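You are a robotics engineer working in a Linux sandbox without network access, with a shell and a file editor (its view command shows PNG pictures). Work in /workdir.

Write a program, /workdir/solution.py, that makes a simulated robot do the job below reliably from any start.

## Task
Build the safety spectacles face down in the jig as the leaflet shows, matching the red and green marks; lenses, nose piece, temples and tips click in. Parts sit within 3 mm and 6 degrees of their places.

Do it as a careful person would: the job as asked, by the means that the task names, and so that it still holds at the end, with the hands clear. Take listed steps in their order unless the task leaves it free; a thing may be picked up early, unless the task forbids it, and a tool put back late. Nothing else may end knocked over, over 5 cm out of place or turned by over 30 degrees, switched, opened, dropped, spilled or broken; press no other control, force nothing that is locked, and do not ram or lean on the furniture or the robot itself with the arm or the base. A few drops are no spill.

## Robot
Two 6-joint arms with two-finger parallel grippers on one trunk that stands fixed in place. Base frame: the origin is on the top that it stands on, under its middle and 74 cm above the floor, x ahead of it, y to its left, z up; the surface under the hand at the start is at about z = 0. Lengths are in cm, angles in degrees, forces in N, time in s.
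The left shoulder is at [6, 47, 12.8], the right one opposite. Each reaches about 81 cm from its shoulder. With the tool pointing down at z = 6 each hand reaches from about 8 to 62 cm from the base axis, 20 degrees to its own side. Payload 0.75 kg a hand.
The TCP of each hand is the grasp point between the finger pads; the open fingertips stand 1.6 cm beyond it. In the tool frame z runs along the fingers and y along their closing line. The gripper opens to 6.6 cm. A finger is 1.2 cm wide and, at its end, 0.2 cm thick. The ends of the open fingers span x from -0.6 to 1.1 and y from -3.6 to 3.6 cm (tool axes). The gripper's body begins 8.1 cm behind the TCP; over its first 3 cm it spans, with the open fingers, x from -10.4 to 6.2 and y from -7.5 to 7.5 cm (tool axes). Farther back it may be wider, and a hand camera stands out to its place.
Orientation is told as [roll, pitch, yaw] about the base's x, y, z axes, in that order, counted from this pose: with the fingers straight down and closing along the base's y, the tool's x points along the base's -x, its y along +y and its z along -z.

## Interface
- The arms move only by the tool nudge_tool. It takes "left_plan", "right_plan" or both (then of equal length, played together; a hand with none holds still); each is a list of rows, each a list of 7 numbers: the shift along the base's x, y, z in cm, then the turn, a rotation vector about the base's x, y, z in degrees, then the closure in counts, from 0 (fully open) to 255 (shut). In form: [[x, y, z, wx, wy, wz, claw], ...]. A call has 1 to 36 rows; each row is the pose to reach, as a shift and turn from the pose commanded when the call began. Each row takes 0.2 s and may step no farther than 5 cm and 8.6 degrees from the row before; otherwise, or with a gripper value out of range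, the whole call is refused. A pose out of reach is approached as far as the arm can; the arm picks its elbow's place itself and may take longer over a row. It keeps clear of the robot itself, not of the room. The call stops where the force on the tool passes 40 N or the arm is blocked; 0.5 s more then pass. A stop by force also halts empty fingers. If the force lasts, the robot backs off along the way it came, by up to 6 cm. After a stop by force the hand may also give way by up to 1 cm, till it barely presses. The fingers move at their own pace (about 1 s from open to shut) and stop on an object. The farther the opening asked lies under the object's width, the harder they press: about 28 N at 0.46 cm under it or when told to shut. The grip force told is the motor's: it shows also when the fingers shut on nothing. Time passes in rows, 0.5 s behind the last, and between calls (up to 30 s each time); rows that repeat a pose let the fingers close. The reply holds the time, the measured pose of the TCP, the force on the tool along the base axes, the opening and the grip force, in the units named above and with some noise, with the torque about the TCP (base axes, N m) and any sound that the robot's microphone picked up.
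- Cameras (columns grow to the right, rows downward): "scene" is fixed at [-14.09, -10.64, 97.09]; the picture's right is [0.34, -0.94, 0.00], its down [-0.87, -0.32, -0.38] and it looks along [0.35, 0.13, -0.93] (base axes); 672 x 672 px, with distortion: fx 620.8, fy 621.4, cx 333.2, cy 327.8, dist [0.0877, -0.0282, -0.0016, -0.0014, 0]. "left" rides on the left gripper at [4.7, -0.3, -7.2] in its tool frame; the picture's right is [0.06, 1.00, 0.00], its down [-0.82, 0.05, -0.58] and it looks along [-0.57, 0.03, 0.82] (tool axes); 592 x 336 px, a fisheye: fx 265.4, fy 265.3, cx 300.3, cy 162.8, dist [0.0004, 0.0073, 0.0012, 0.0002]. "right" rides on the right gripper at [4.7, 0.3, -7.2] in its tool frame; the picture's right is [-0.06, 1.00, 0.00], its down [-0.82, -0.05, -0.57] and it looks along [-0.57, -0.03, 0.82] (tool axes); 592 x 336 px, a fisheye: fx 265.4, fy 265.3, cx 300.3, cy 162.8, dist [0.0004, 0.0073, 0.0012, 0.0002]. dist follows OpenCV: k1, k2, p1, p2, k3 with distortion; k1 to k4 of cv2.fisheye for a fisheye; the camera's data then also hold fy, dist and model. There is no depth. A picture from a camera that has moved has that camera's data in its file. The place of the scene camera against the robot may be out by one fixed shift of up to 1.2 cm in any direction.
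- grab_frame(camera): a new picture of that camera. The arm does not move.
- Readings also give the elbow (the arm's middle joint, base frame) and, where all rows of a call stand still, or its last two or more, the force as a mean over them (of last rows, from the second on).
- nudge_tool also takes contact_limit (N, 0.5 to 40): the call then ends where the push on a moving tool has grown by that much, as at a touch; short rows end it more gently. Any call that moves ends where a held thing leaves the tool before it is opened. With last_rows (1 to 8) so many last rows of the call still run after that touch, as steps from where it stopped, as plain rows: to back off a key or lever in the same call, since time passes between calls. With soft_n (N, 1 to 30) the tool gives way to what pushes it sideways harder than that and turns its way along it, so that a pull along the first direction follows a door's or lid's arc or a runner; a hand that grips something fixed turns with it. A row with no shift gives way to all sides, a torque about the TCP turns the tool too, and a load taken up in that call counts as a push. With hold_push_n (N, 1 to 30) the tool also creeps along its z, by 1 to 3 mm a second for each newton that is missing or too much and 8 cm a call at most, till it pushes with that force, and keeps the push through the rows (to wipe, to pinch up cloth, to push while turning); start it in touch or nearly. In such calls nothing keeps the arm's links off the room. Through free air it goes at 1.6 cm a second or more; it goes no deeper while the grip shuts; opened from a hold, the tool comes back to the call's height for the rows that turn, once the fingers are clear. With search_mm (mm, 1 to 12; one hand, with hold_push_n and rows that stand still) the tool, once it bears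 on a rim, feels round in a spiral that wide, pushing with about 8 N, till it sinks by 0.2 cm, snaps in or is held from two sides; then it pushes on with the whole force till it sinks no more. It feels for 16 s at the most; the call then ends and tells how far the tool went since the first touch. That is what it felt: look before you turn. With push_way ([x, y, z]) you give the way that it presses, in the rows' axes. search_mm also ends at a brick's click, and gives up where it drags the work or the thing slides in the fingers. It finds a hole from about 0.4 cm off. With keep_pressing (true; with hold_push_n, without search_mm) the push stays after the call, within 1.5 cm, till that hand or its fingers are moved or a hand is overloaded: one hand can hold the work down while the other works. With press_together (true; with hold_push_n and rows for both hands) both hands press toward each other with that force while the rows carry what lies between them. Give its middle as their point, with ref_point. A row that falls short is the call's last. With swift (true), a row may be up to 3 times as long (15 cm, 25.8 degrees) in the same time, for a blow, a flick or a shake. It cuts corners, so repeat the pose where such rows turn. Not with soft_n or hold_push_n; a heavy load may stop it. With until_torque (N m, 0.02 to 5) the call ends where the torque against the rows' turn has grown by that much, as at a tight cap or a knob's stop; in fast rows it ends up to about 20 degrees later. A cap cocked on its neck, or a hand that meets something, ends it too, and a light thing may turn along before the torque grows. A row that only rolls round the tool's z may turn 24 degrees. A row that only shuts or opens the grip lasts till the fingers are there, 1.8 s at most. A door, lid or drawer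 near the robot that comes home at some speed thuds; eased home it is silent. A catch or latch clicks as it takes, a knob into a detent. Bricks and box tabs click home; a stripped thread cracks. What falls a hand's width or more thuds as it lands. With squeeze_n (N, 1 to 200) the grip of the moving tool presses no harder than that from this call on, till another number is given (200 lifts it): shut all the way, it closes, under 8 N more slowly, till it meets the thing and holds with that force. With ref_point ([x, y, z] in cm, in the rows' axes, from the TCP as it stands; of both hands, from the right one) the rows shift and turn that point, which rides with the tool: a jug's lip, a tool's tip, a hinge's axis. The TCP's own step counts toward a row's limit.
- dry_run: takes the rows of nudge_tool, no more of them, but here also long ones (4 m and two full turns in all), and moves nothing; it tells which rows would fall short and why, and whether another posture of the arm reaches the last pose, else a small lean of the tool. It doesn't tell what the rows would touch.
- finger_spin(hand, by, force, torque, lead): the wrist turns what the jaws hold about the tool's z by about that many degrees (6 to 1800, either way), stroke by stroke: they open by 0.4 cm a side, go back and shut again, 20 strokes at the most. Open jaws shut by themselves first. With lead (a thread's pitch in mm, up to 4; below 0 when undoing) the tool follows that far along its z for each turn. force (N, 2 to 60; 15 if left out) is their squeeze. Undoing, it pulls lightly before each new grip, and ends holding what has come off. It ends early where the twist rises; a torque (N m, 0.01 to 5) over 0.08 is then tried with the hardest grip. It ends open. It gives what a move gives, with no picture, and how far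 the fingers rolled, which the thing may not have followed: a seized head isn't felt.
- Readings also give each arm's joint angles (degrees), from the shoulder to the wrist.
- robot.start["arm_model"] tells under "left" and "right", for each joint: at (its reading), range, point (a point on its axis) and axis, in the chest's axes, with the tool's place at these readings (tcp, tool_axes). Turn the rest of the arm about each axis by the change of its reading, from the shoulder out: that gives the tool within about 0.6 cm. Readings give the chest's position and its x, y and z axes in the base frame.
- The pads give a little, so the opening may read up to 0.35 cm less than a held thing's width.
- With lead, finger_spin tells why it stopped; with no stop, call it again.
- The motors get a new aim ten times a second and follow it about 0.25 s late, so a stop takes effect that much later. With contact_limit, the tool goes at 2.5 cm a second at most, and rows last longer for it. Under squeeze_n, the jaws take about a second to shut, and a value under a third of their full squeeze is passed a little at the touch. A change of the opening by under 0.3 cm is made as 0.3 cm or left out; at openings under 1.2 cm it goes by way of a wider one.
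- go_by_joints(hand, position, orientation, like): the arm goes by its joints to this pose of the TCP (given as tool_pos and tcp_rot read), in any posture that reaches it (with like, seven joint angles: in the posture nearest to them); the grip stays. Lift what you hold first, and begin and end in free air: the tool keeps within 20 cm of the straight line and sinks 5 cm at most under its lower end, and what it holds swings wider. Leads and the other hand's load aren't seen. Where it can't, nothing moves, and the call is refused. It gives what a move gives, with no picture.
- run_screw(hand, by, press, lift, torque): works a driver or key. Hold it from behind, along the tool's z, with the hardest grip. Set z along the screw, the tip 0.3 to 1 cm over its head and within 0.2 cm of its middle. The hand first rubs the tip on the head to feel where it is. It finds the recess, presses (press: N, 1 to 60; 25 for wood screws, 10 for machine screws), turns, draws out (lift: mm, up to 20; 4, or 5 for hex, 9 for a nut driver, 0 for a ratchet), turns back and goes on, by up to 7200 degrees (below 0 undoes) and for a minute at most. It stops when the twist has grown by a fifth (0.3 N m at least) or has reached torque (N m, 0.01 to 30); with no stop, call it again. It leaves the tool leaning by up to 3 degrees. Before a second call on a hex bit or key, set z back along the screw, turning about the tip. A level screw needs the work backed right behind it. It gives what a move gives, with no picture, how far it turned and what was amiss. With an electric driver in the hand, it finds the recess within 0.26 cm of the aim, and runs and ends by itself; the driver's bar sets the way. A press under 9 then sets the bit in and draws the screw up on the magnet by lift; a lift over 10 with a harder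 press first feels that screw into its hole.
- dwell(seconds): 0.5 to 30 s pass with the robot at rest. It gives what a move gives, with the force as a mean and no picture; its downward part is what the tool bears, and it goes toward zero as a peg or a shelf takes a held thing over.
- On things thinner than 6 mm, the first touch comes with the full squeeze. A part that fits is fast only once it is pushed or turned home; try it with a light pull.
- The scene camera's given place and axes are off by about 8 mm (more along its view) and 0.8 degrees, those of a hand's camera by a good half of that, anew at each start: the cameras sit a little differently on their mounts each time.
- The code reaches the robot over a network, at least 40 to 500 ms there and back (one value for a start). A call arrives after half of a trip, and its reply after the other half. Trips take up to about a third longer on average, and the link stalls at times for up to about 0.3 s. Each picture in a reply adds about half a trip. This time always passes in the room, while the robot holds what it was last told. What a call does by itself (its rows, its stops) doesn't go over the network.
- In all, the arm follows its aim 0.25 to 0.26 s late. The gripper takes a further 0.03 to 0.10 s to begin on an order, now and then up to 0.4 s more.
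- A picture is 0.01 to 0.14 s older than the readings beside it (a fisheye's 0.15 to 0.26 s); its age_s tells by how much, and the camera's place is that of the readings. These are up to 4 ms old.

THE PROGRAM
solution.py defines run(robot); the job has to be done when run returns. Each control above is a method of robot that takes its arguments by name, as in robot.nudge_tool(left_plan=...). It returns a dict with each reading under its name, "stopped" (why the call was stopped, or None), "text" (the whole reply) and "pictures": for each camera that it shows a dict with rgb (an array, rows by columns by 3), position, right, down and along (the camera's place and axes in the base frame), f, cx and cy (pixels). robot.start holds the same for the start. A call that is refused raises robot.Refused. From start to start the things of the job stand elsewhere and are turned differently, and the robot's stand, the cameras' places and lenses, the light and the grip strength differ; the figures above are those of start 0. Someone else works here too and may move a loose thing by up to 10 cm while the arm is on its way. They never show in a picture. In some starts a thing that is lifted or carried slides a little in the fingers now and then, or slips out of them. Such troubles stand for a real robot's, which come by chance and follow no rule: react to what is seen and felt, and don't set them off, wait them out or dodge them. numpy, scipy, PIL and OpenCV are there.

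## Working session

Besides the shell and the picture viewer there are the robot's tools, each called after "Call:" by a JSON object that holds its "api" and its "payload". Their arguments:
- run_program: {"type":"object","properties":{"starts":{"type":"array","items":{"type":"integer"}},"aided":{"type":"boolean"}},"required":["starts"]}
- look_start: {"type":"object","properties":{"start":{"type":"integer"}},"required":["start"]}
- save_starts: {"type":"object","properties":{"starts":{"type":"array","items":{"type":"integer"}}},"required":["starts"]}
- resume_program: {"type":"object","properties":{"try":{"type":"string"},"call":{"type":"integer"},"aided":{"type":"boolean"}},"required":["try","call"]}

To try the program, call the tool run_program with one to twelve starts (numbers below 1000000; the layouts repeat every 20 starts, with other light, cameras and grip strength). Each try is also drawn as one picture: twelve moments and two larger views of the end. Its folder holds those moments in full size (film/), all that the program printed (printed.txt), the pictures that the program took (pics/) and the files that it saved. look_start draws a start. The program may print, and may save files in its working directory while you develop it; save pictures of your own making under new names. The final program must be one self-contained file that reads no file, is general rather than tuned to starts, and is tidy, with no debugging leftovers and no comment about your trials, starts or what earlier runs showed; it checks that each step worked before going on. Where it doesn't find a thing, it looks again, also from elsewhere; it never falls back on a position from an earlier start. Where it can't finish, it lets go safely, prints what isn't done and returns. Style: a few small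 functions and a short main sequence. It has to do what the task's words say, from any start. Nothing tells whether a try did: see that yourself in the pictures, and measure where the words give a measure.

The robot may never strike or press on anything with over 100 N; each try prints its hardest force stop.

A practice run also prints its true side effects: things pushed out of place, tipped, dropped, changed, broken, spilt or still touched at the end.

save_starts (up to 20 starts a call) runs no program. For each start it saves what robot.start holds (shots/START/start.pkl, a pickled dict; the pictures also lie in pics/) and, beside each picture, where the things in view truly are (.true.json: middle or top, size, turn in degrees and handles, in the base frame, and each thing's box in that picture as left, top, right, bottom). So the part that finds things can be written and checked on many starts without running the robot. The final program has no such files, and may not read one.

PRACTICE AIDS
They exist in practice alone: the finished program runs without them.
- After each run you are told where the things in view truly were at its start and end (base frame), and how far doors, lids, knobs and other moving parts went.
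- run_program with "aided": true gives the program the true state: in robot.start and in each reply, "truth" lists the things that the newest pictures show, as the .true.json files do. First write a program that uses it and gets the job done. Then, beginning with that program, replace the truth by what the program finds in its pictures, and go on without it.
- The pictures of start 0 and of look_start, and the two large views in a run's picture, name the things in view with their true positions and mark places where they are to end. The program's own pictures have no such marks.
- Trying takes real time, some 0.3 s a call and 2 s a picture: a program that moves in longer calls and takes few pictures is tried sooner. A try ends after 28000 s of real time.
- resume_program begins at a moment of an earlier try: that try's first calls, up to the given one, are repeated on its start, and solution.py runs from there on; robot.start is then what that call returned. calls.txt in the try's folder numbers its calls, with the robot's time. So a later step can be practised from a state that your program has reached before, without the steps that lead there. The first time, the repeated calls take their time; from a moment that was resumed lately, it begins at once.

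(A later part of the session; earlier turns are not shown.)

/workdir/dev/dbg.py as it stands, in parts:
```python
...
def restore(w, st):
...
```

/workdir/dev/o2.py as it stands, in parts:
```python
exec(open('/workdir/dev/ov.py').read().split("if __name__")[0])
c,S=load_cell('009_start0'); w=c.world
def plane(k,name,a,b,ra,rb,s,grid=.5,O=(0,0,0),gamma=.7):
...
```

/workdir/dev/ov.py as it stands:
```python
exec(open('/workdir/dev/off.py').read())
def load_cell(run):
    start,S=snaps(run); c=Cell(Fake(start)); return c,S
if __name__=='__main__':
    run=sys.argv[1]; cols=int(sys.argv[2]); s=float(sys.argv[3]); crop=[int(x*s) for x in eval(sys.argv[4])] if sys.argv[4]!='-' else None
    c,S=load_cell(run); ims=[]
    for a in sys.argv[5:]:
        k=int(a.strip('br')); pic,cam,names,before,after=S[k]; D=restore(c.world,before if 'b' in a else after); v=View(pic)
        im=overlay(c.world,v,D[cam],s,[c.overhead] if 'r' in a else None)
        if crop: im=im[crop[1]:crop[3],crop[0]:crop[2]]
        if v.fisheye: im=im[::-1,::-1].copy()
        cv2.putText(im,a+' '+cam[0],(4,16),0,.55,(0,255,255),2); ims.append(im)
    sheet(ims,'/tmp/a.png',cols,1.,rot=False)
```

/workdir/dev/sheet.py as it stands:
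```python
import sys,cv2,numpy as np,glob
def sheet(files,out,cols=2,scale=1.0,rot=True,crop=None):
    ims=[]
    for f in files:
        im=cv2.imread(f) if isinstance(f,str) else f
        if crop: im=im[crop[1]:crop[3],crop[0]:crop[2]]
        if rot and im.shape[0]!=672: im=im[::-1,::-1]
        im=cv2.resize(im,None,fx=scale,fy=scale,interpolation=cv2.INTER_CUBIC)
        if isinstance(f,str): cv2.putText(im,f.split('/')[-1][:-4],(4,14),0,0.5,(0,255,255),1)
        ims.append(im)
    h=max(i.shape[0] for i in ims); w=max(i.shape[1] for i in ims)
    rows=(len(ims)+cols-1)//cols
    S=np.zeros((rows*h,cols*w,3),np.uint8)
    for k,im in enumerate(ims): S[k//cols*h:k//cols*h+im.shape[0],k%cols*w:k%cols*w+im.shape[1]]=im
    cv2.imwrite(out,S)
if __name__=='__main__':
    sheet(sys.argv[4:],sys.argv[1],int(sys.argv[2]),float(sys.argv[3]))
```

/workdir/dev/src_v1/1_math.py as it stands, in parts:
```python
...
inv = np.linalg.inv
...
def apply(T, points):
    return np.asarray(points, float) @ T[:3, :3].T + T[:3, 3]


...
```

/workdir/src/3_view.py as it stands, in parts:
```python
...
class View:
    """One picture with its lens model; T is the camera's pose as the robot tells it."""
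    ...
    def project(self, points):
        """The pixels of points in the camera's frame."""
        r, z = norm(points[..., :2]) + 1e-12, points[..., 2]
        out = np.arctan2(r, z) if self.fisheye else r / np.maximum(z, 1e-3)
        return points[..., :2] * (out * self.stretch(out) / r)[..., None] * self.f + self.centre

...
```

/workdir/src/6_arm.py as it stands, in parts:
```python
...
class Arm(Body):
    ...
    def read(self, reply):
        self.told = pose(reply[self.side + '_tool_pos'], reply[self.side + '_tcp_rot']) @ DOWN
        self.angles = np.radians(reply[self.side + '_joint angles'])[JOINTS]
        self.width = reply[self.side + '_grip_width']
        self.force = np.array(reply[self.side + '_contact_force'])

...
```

View /tmp/a.png

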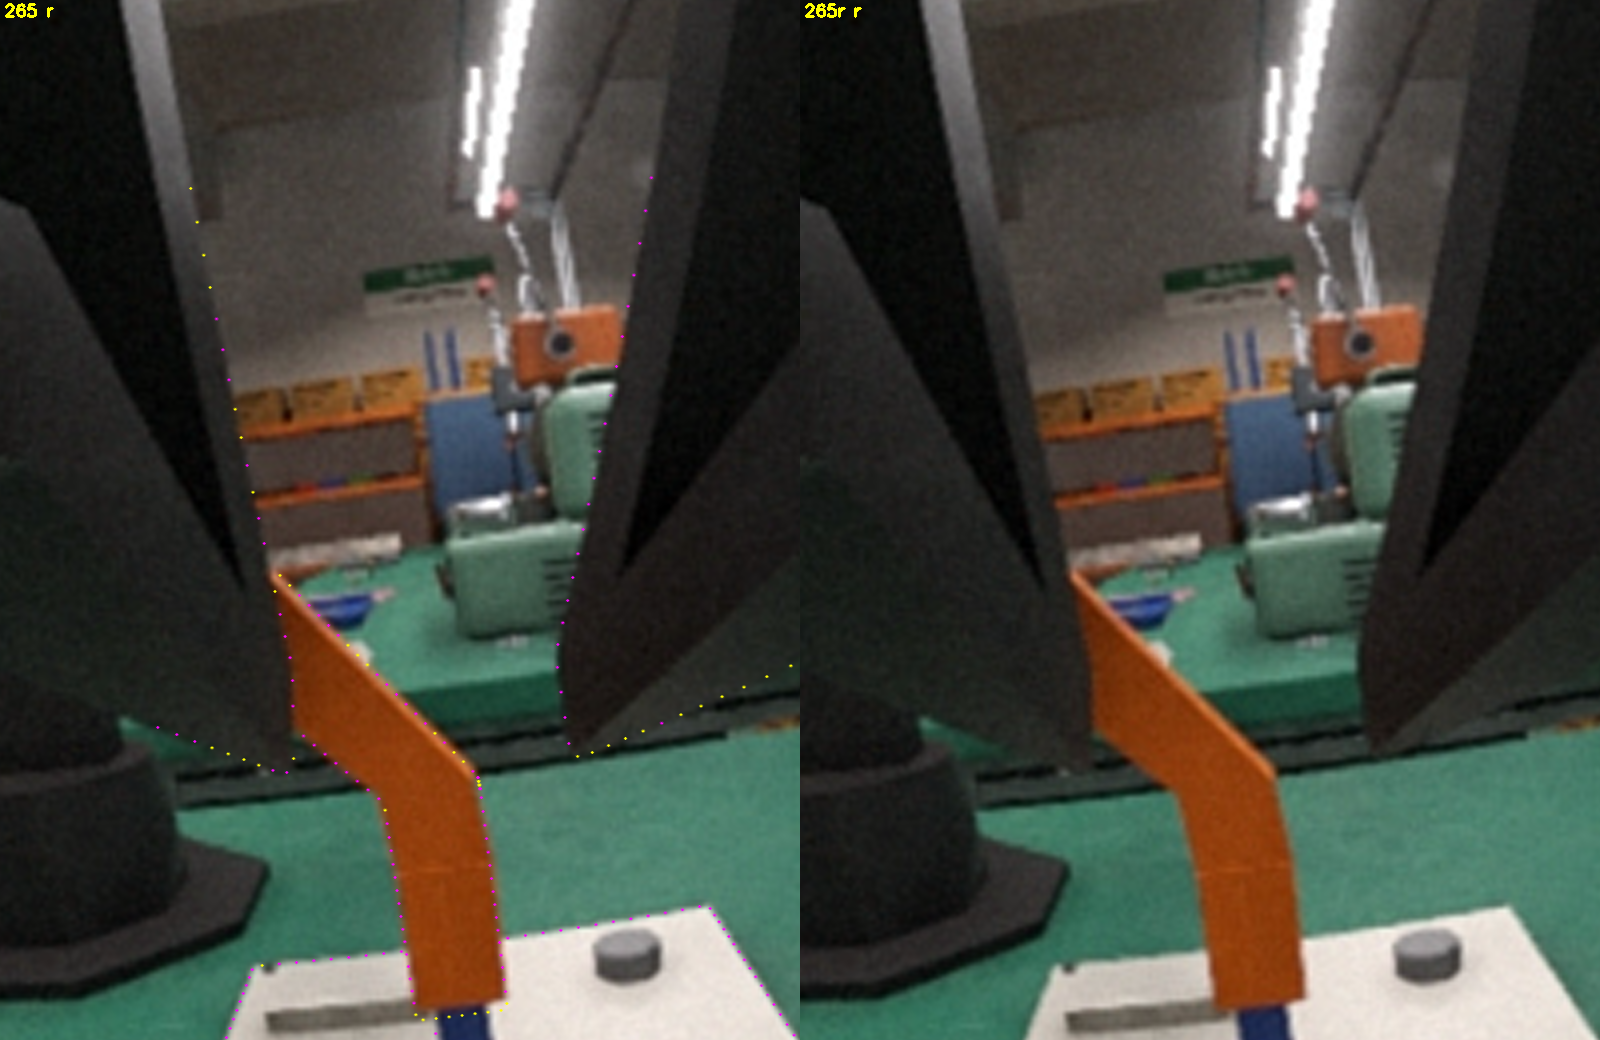

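```bash
cd /workdir && cat > dev/rect.py <<'EOF'
exec(open('/workdir/dev/ov.py').read().split("if __name__")[0])
def rect(c,S,k,name,plane,xs,zs,s=110):
    pic,cam,names,before,after=S[k]; D=restore(c.world,after); v=View(pic); b=D[name]
    X,Z=np.meshgrid(np.arange(xs[0],xs[1],1/s),np.arange(zs[1],zs[0],-1/s))
    P=plane(X,Z); px=v.project(apply(inv(D[cam].T)@b.T,P)).astype(np.float32)
    im=cv2.remap(np.ascontiguousarray(np.asarray(pic['rgb'])[...,::-1]),px,None,cv2.INTER_CUBIC)
    im=np.uint8(255*(im/255.)**.7)
    for x in np.arange(np.ceil(xs[0]*2)/2,xs[1],.5):
        for z in np.arange(np.ceil(zs[0]*2)/2,zs[1],.5):
            cv2.drawMarker(im,(int((x-xs[0])*s),int((zs[1]-z)*s)),(255,255,0) if x%1==0 and z%1==0 else (255,255,255),cv2.MARKER_CROSS,9 if x or z else 25,1)
    cv2.putText(im,str(k),(4,16),0,.55,(0,255,255),2); return im
if __name__=='__main__':
    c,S=load_cell('029_start11')
    f=lambda X,Z: np.stack([X,X*0-.305,Z],-1)
    ims=[rect(c,S,k,n,f,(-2.8,1.2),(-.5,5.8)) for k,n in ((265,'red side ear tip'),(286,'green side ear tip'),(267,'green side ear tip'),(259,'red side ear tip'))]
    sheet(ims,'/tmp/a.png',4,1.,rot=False)
EOF
grep -E "look 25[6-9]|look 260" runs/029_start11/log.txt | cut -c1-100; python dev/rect.py && echo ok
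```

```text
1614  1996    look 256 r 0.2s ben:1.00 fra:0.79 redshi:0.91  |fra moved [-0.04 -0.03 -0.06 -0.03 -0.
1615  1996    look 257 l 0.5s ben:0.92 fra:0.93 greshi:0.48 redshi:0.76  |fra moved [ 0.02 -0.03  0.
1624  2034    look 258 r 0.9s ben:0.99 redtip:0.95  |redtip moved [ 0.02  0.13  0.19  0.13 -0.13  0.
1626  2036    look 259 r 0.9s ben:0.95 redtip:0.89  |redtip moved [ 0.02  0.01  0.   -0.   -0.03  0.
1636  2047    look 260 r 0.8s ben:0.93 redtip:0.96  |redtip moved [-0.    0.01  0.1  -0.13 -0.87  0.
ok
```

View /tmp/a.png

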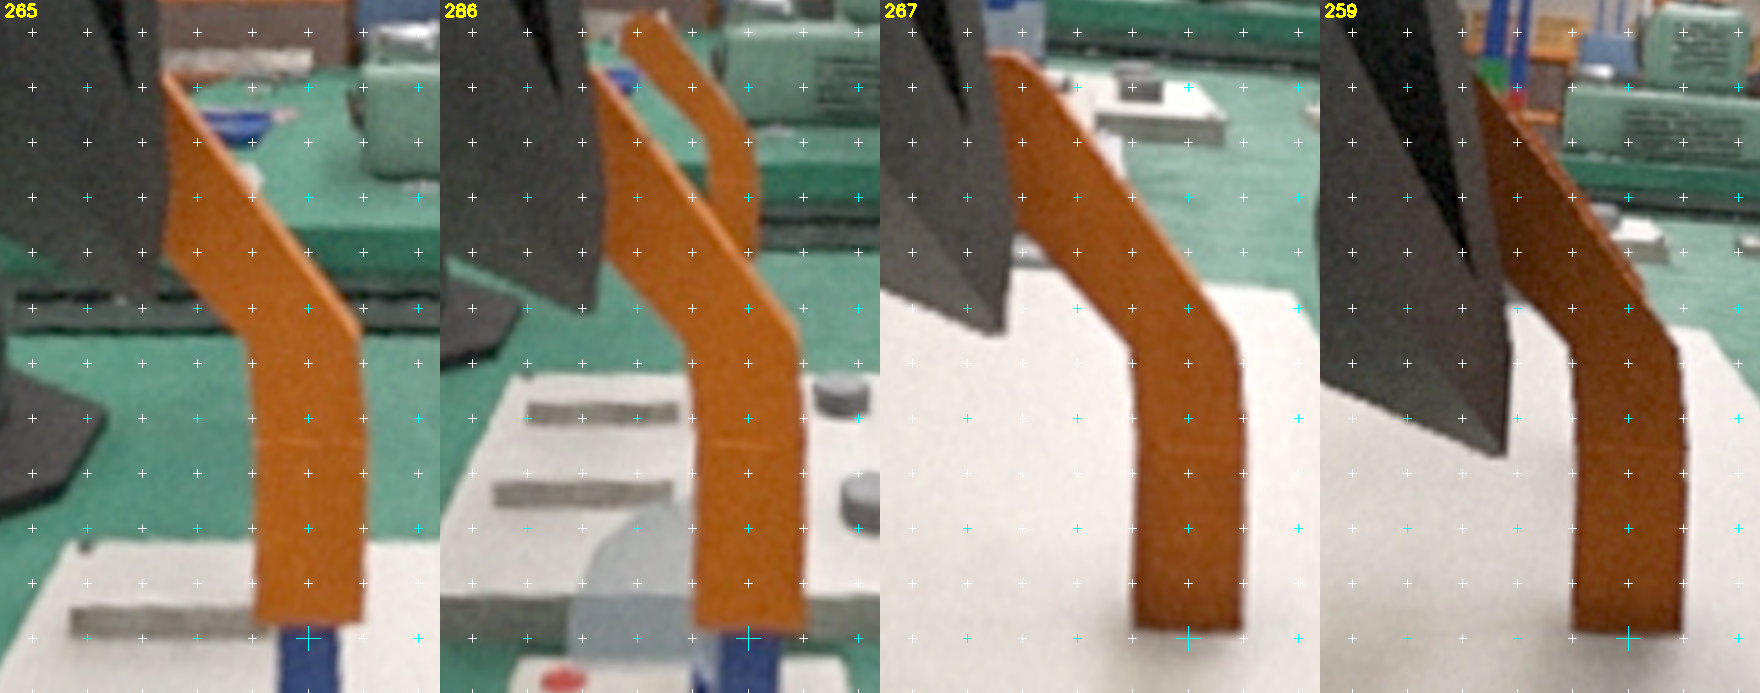

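```bash
cd /workdir && grep -E "MARK (gre|red)shi" -A40 runs/029_start11/log.txt | grep -E "look|face" | cut -c1-110 | head -24; cat > dev/r2.py <<'EOF'
exec(open('/workdir/dev/rect.py').read().split("if __name__=='__main__':\n    c,S")[0])
c,S=load_cell('029_start11')
fx=lambda y: (lambda X,Z: np.stack([X,X*0+y,Z],-1))
fy=lambda x: (lambda Y,Z: np.stack([Y*0+x,Y,Z],-1))
L=eval(sys.argv[1])
ims=[rect(c,S,k,n,f,xs,zs,s) for k,n,f,xs,zs,s in L]
sheet(ims,'/tmp/a.png',int(sys.argv[2]),1.,rot=False)
EOF
python dev/r2.py "[(k,n,f,(-1.2,1.2),(-.3,11.6),90) for k,n,f in ((272,'green temple',fx(-.16)),(263,'red temple',fx(-.16)),(264,'red temple',fy(0)),(190,'red temple',fx(.17)),(243,'green temple',fx(-.16)),(193,'red temple',fx(.17)))]" 6 && echo ok
```

```text
1467  1790    look 236 r 0.8s ben:0.92 fra:0.73 nospie:0.48 greshi:0.75  |greshi moved [ 0.   -0.04 -0.07 -0.7
1469  1793    look 237 r 0.7s ben:0.90 fra:0.81 nospie:0.37 greshi:0.76  |greshi moved [ 0.04  0.    0.01 -0. 
1476  1801    look 238 r 1.4s ben:0.97 fra:0.68 nospie:0.10 greshi:0.84 redshi:0.50  |greshi moved [-0.01  0.0
1481  1825   face l True far 22 az 140 el 21
1485  1828    look 239 r 1.1s ben:0.98 fra:0.89 greshi:0.60  |greshi moved [-0.   -0.01 -0.01  0.11 -0.   -0.0
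1486  1828    look 240 l 0.2s ben:0.95 fra:0.90  |greshi moved [-0.07 -0.04  0.   -0.19 -0.24 -0.27] |fra move
1492  1835    look 241 r 0.4s ben:0.98 fra:0.89 greshi:0.97  |greshi moved [-0.    0.01 -0.    0.01  0.02 -0.0
1493  1835    look 242 l 0.3s ben:0.95 fra:1.00 greshi:0.91 redshi:0.55  |greshi moved [ 0.01  0.05 -0.07  0.2
1522  1863    look 243 r 0.6s ben:0.91 fra:0.85 greshi:0.75  |greshi moved [-0.   -0.01 -0.   -0.35  0.   -0.1
1523  1863    look 244 l 0.5s ben:0.92 fra:0.75 greshi:0.76 redtip:0.49  |greshi moved [-0.    0.03 -0.04  0.4
1528  1870    look 245 r 0.5s ben:0.98 fra:0.86 greshi:0.87  |fra moved [-0.03 -0.02 -0.01 -0.09 -0.05 -0.  ] 
1529  1870    look 246 l 0.2s ben:0.94 greshi:0.93  |fra moved [-0.01 -0.02  0.01  0.04 -0.03 -0.01] |greshi m
1537  1894    look 247 r 1.6s ben:0.88 fra:0.84 greshi:0.56 redshi:0.64  |redshi moved [-0.07  0.03 -0.04 -0.0
1539  1897    look 248 r 1.7s ben:0.89 fra:0.88 greshi:0.57 redshi:0.67  |redshi moved [ 0.05 -0.03  0.01  0.1
1548  1909    look 249 r 2.2s ben:0.94 redshi:0.67  |redshi moved [ 0.01  0.07  0.05  0.48 -0.61  1.28] |fra m
1554  1939   face l True far 22 az 141 el 24
1559  1943    look 250 r 0.5s ben:0.99 redtem:0.43 redshi:0.70  |redshi moved [-0.   -0.   -0.01 -0.24  0.07  
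1560  1943    look 251 l 0.5s ben:0.94 fra:0.91  |redshi moved [ 0.   -0.04 -0.06  0.04 -0.09  0.03] |fra move
1571  1954    look 252 r 0.1s ben:1.00 redtem:0.55 redshi:0.88  |redshi moved [-0.   -0.01 -0.01 -0.14  0.13 -
1572  1954    look 253 l 0.5s ben:0.94 fra:0.91  |redshi moved [ 0.02  0.01  0.   -0.01 -0.07  0.03] |fra move
1608  1990    look 254 r 0.2s ben:0.98 fra:0.83 redshi:0.89  |redshi moved [-0.01 -0.04 -0.   -0.46  0.23 -0.3
1609  1990    look 255 l 0.5s ben:0.92 fra:0.84 nospie:0.58 redtem:0.17 greshi:0.23 redshi:0.74  |redshi moved
1614  1996    look 256 r 0.2s ben:1.00 fra:0.79 redshi:0.91  |fra moved [-0.04 -0.03 -0.06 -0.03 -0.02  0.24] 
1615  1996    look 257 l 0.5s ben:0.92 fra:0.93 greshi:0.48 redshi:0.76  |fra moved [ 0.02 -0.03  0.    0.19 -
ok
```

View /tmp/a.png

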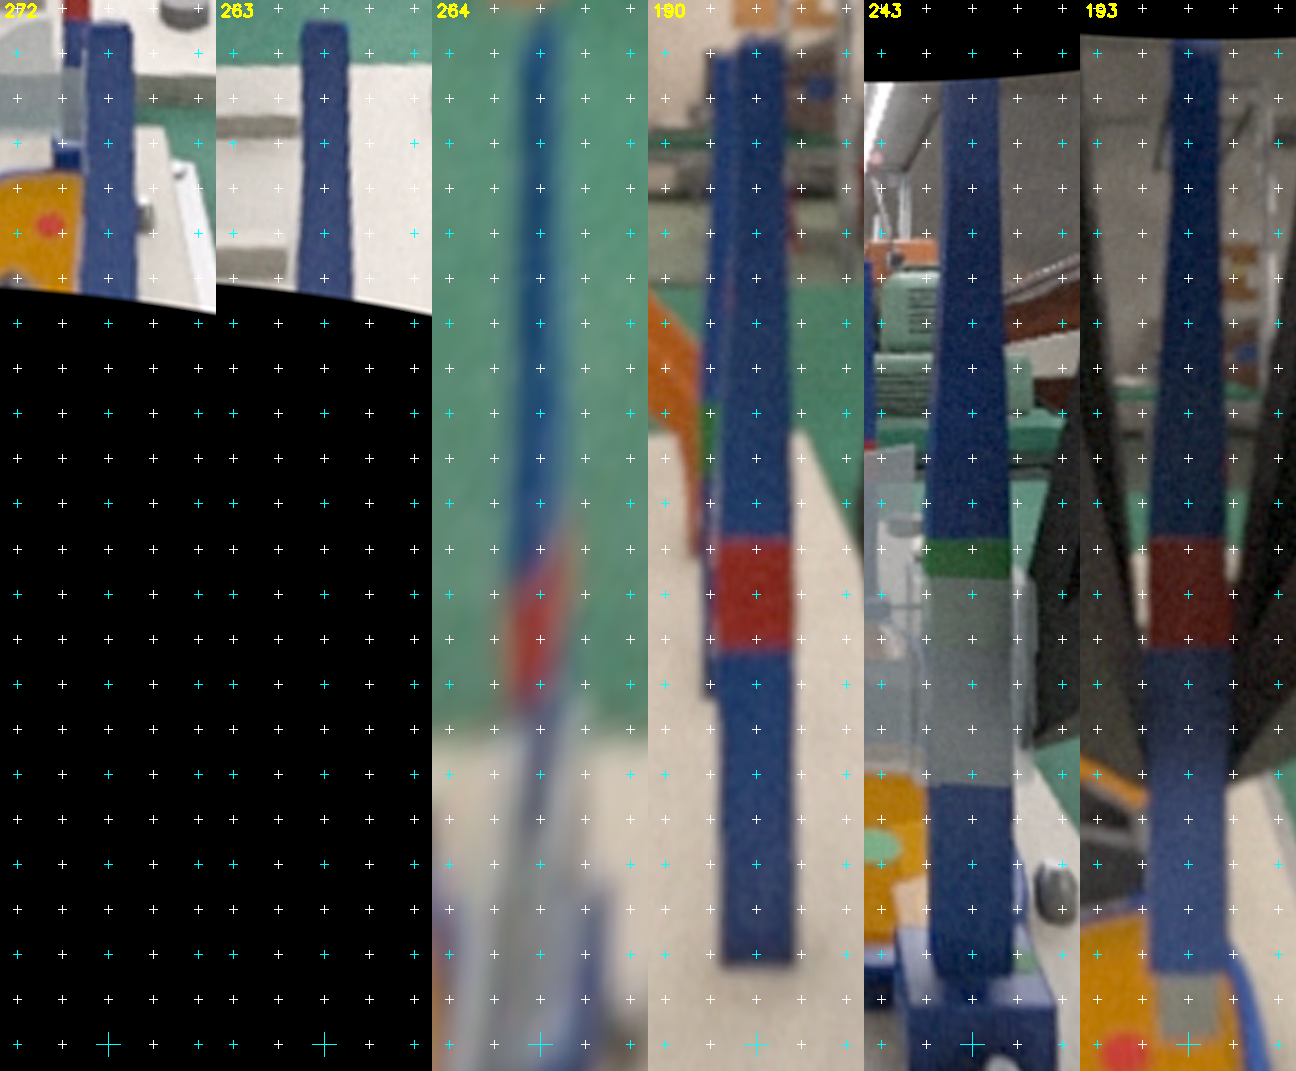

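```bash
cd /workdir && python dev/ov.py 029_start11 2 6 "(260,30,390,140)" 246 246r 257 257r && echo ok
```

```text
ok
```

View /tmp/a.png

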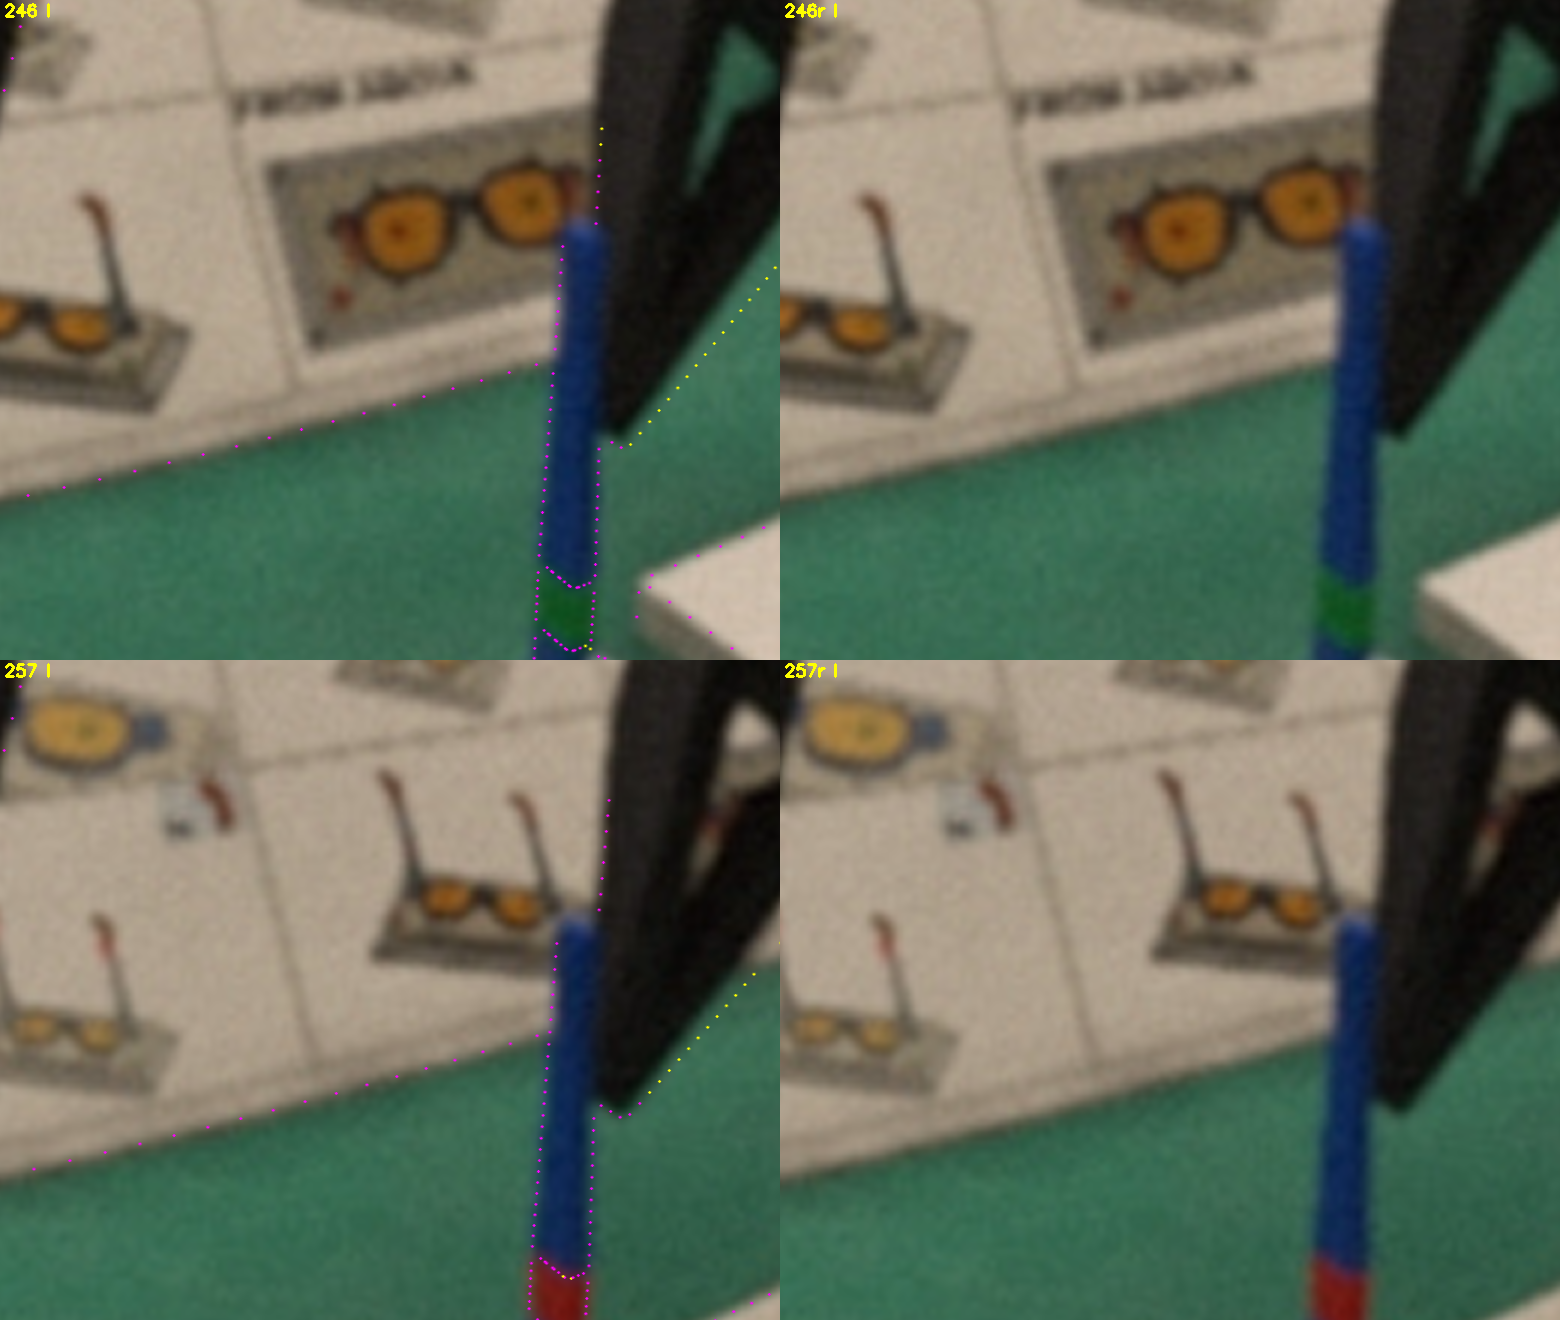

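```bash
cd /workdir && wc dev/ba.py && cat dev/ba.py | head -50; python dev/ov.py 029_start11 1 7 "(150,85,370,175)" 204 204r && echo ok
```

```text
  87  306 5336 dev/ba.py
for f in ('base','kin','cam','vis','geo'): exec(open(f'/workdir/dev/{f}.py').read())
import sys,os; sys.path.insert(0,'/workdir/dev')
from sheet import sheet
np.set_printoptions(precision=2,suppress=True,linewidth=200)
def mounts(s): return {k:inv(pose(rpy(s[k+'_tcp_rot']),s[k+'_tool_pos']))@Camera(s['pictures'][k]).T for k in ('left','right')}
def load(run):
    out=[]; M=mounts(pickle.load(open('/workdir/shots/%d/start.pkl'%(int(run.split('start')[1])%20),'rb')))
    for n,(tag,side,cp,cR,r) in enumerate(pickle.load(open(f'/workdir/runs/{run}/log.pkl','rb'))):
        for c,p in r['pictures'].items():
            v=View(p); v.tag=tag; v.r=r; v.side=c; v.mount=M.get(c); v.name=f'{run}/{n}'; out.append(v)
    return out
def fitcam(v,shapes,E,reaches=(8,6,4,3,2,2),prior=(.6,3)):
    E0=E.copy()
    for reach in reaches:
        scene=[(s,E@T) for s,T in shapes]; P=[];N=[];A=[];W=[]
        for s,T in scene:
            i,uv,n,st=v.edges(s,T,scene)
            if len(i):
                at,w=v.locate(uv,n,st,reach); P.append(apply(T,s.points[i]));N.append(n);A.append(at);W.append(w)
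        if not P: return E,0,0,9
        P,N,A,W=map(np.concatenate,(P,N,A,W))
        for it in range(3):
            r=((v.project(P)-A)*N).sum(1)
            J=np.array([((v.project(apply(twist(d*1e-3),P))-A)*N).sum(1)-r for d in np.eye(6)]).T*1e3
            w=W/(1+(r/(.25*reach))**2)
            D=E@inv(E0); x0=np.r_[D[:3,3],rvec(D[:3,:3])]; L=np.diag(1/np.repeat(prior,3)**2)
            x=-np.linalg.solve(J.T@(J*w[:,None])+L,J.T@(w*r)+L@x0); E=twist(x)@E; P=apply(twist(x),P)
    return E,len(W),((W>0)&(abs(r)<1)).mean(),np.sqrt((w*r*r).sum()/(w.sum()+1e-9))
def overlay(v,scene,s=2,reach=2):
    im=cv2.resize(v.rgb[...,::-1],None,fx=s,fy=s,interpolation=cv2.INTER_CUBIC)
    for sh,T in scene:
        i,uv,n,st=v.edges(sh,T,scene)
        if not len(i): continue
        at,w=v.locate(uv,n,st,reach)
        for p,ww in zip(uv,w): cv2.circle(im,tuple(np.round(((p+.5)*s-.5)*16).astype(int).tolist()),12,(255,0,255) if ww>0 else (0,255,255),-1,cv2.LINE_AA,4)
    return im
def bundle(views,build,g,free,reach=2,iters=4,verbose=True,prior=None):
    """views carry E (world->camera); build(g,v) gives [(solids,T)]; cached by key v.key"""
    g=dict(g); gi=dict(g)
    for it in range(iters):
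        cache={}; H=np.eye(len(free))*1.0; b=np.array([g[k]-gi[k] for k in free])*1.0; back=[]; tot=[]
        for v in views:
            key=getattr(v,'key',0)
            if key not in cache:
                base=build(g,v); shp=[(Shape(s),T) for s,T in base]; dV=[]
                V0=[apply(T,np.vstack([q[1] for q in s])) for s,T in base]
                for k in free:
                    dV.append([(apply(T,np.vstack([q[1] for q in s]))-a)*1e4 for (s,T),a in zip(build({**g,k:g[k]+1e-4},v),V0)])
                cache[key]=(shp,dV)
            shp,dV=cache[key]; scene=[(s,v.E@T) for s,T in shp]; Js=[];Jg=[];rs=[];ws=[]
ok
```

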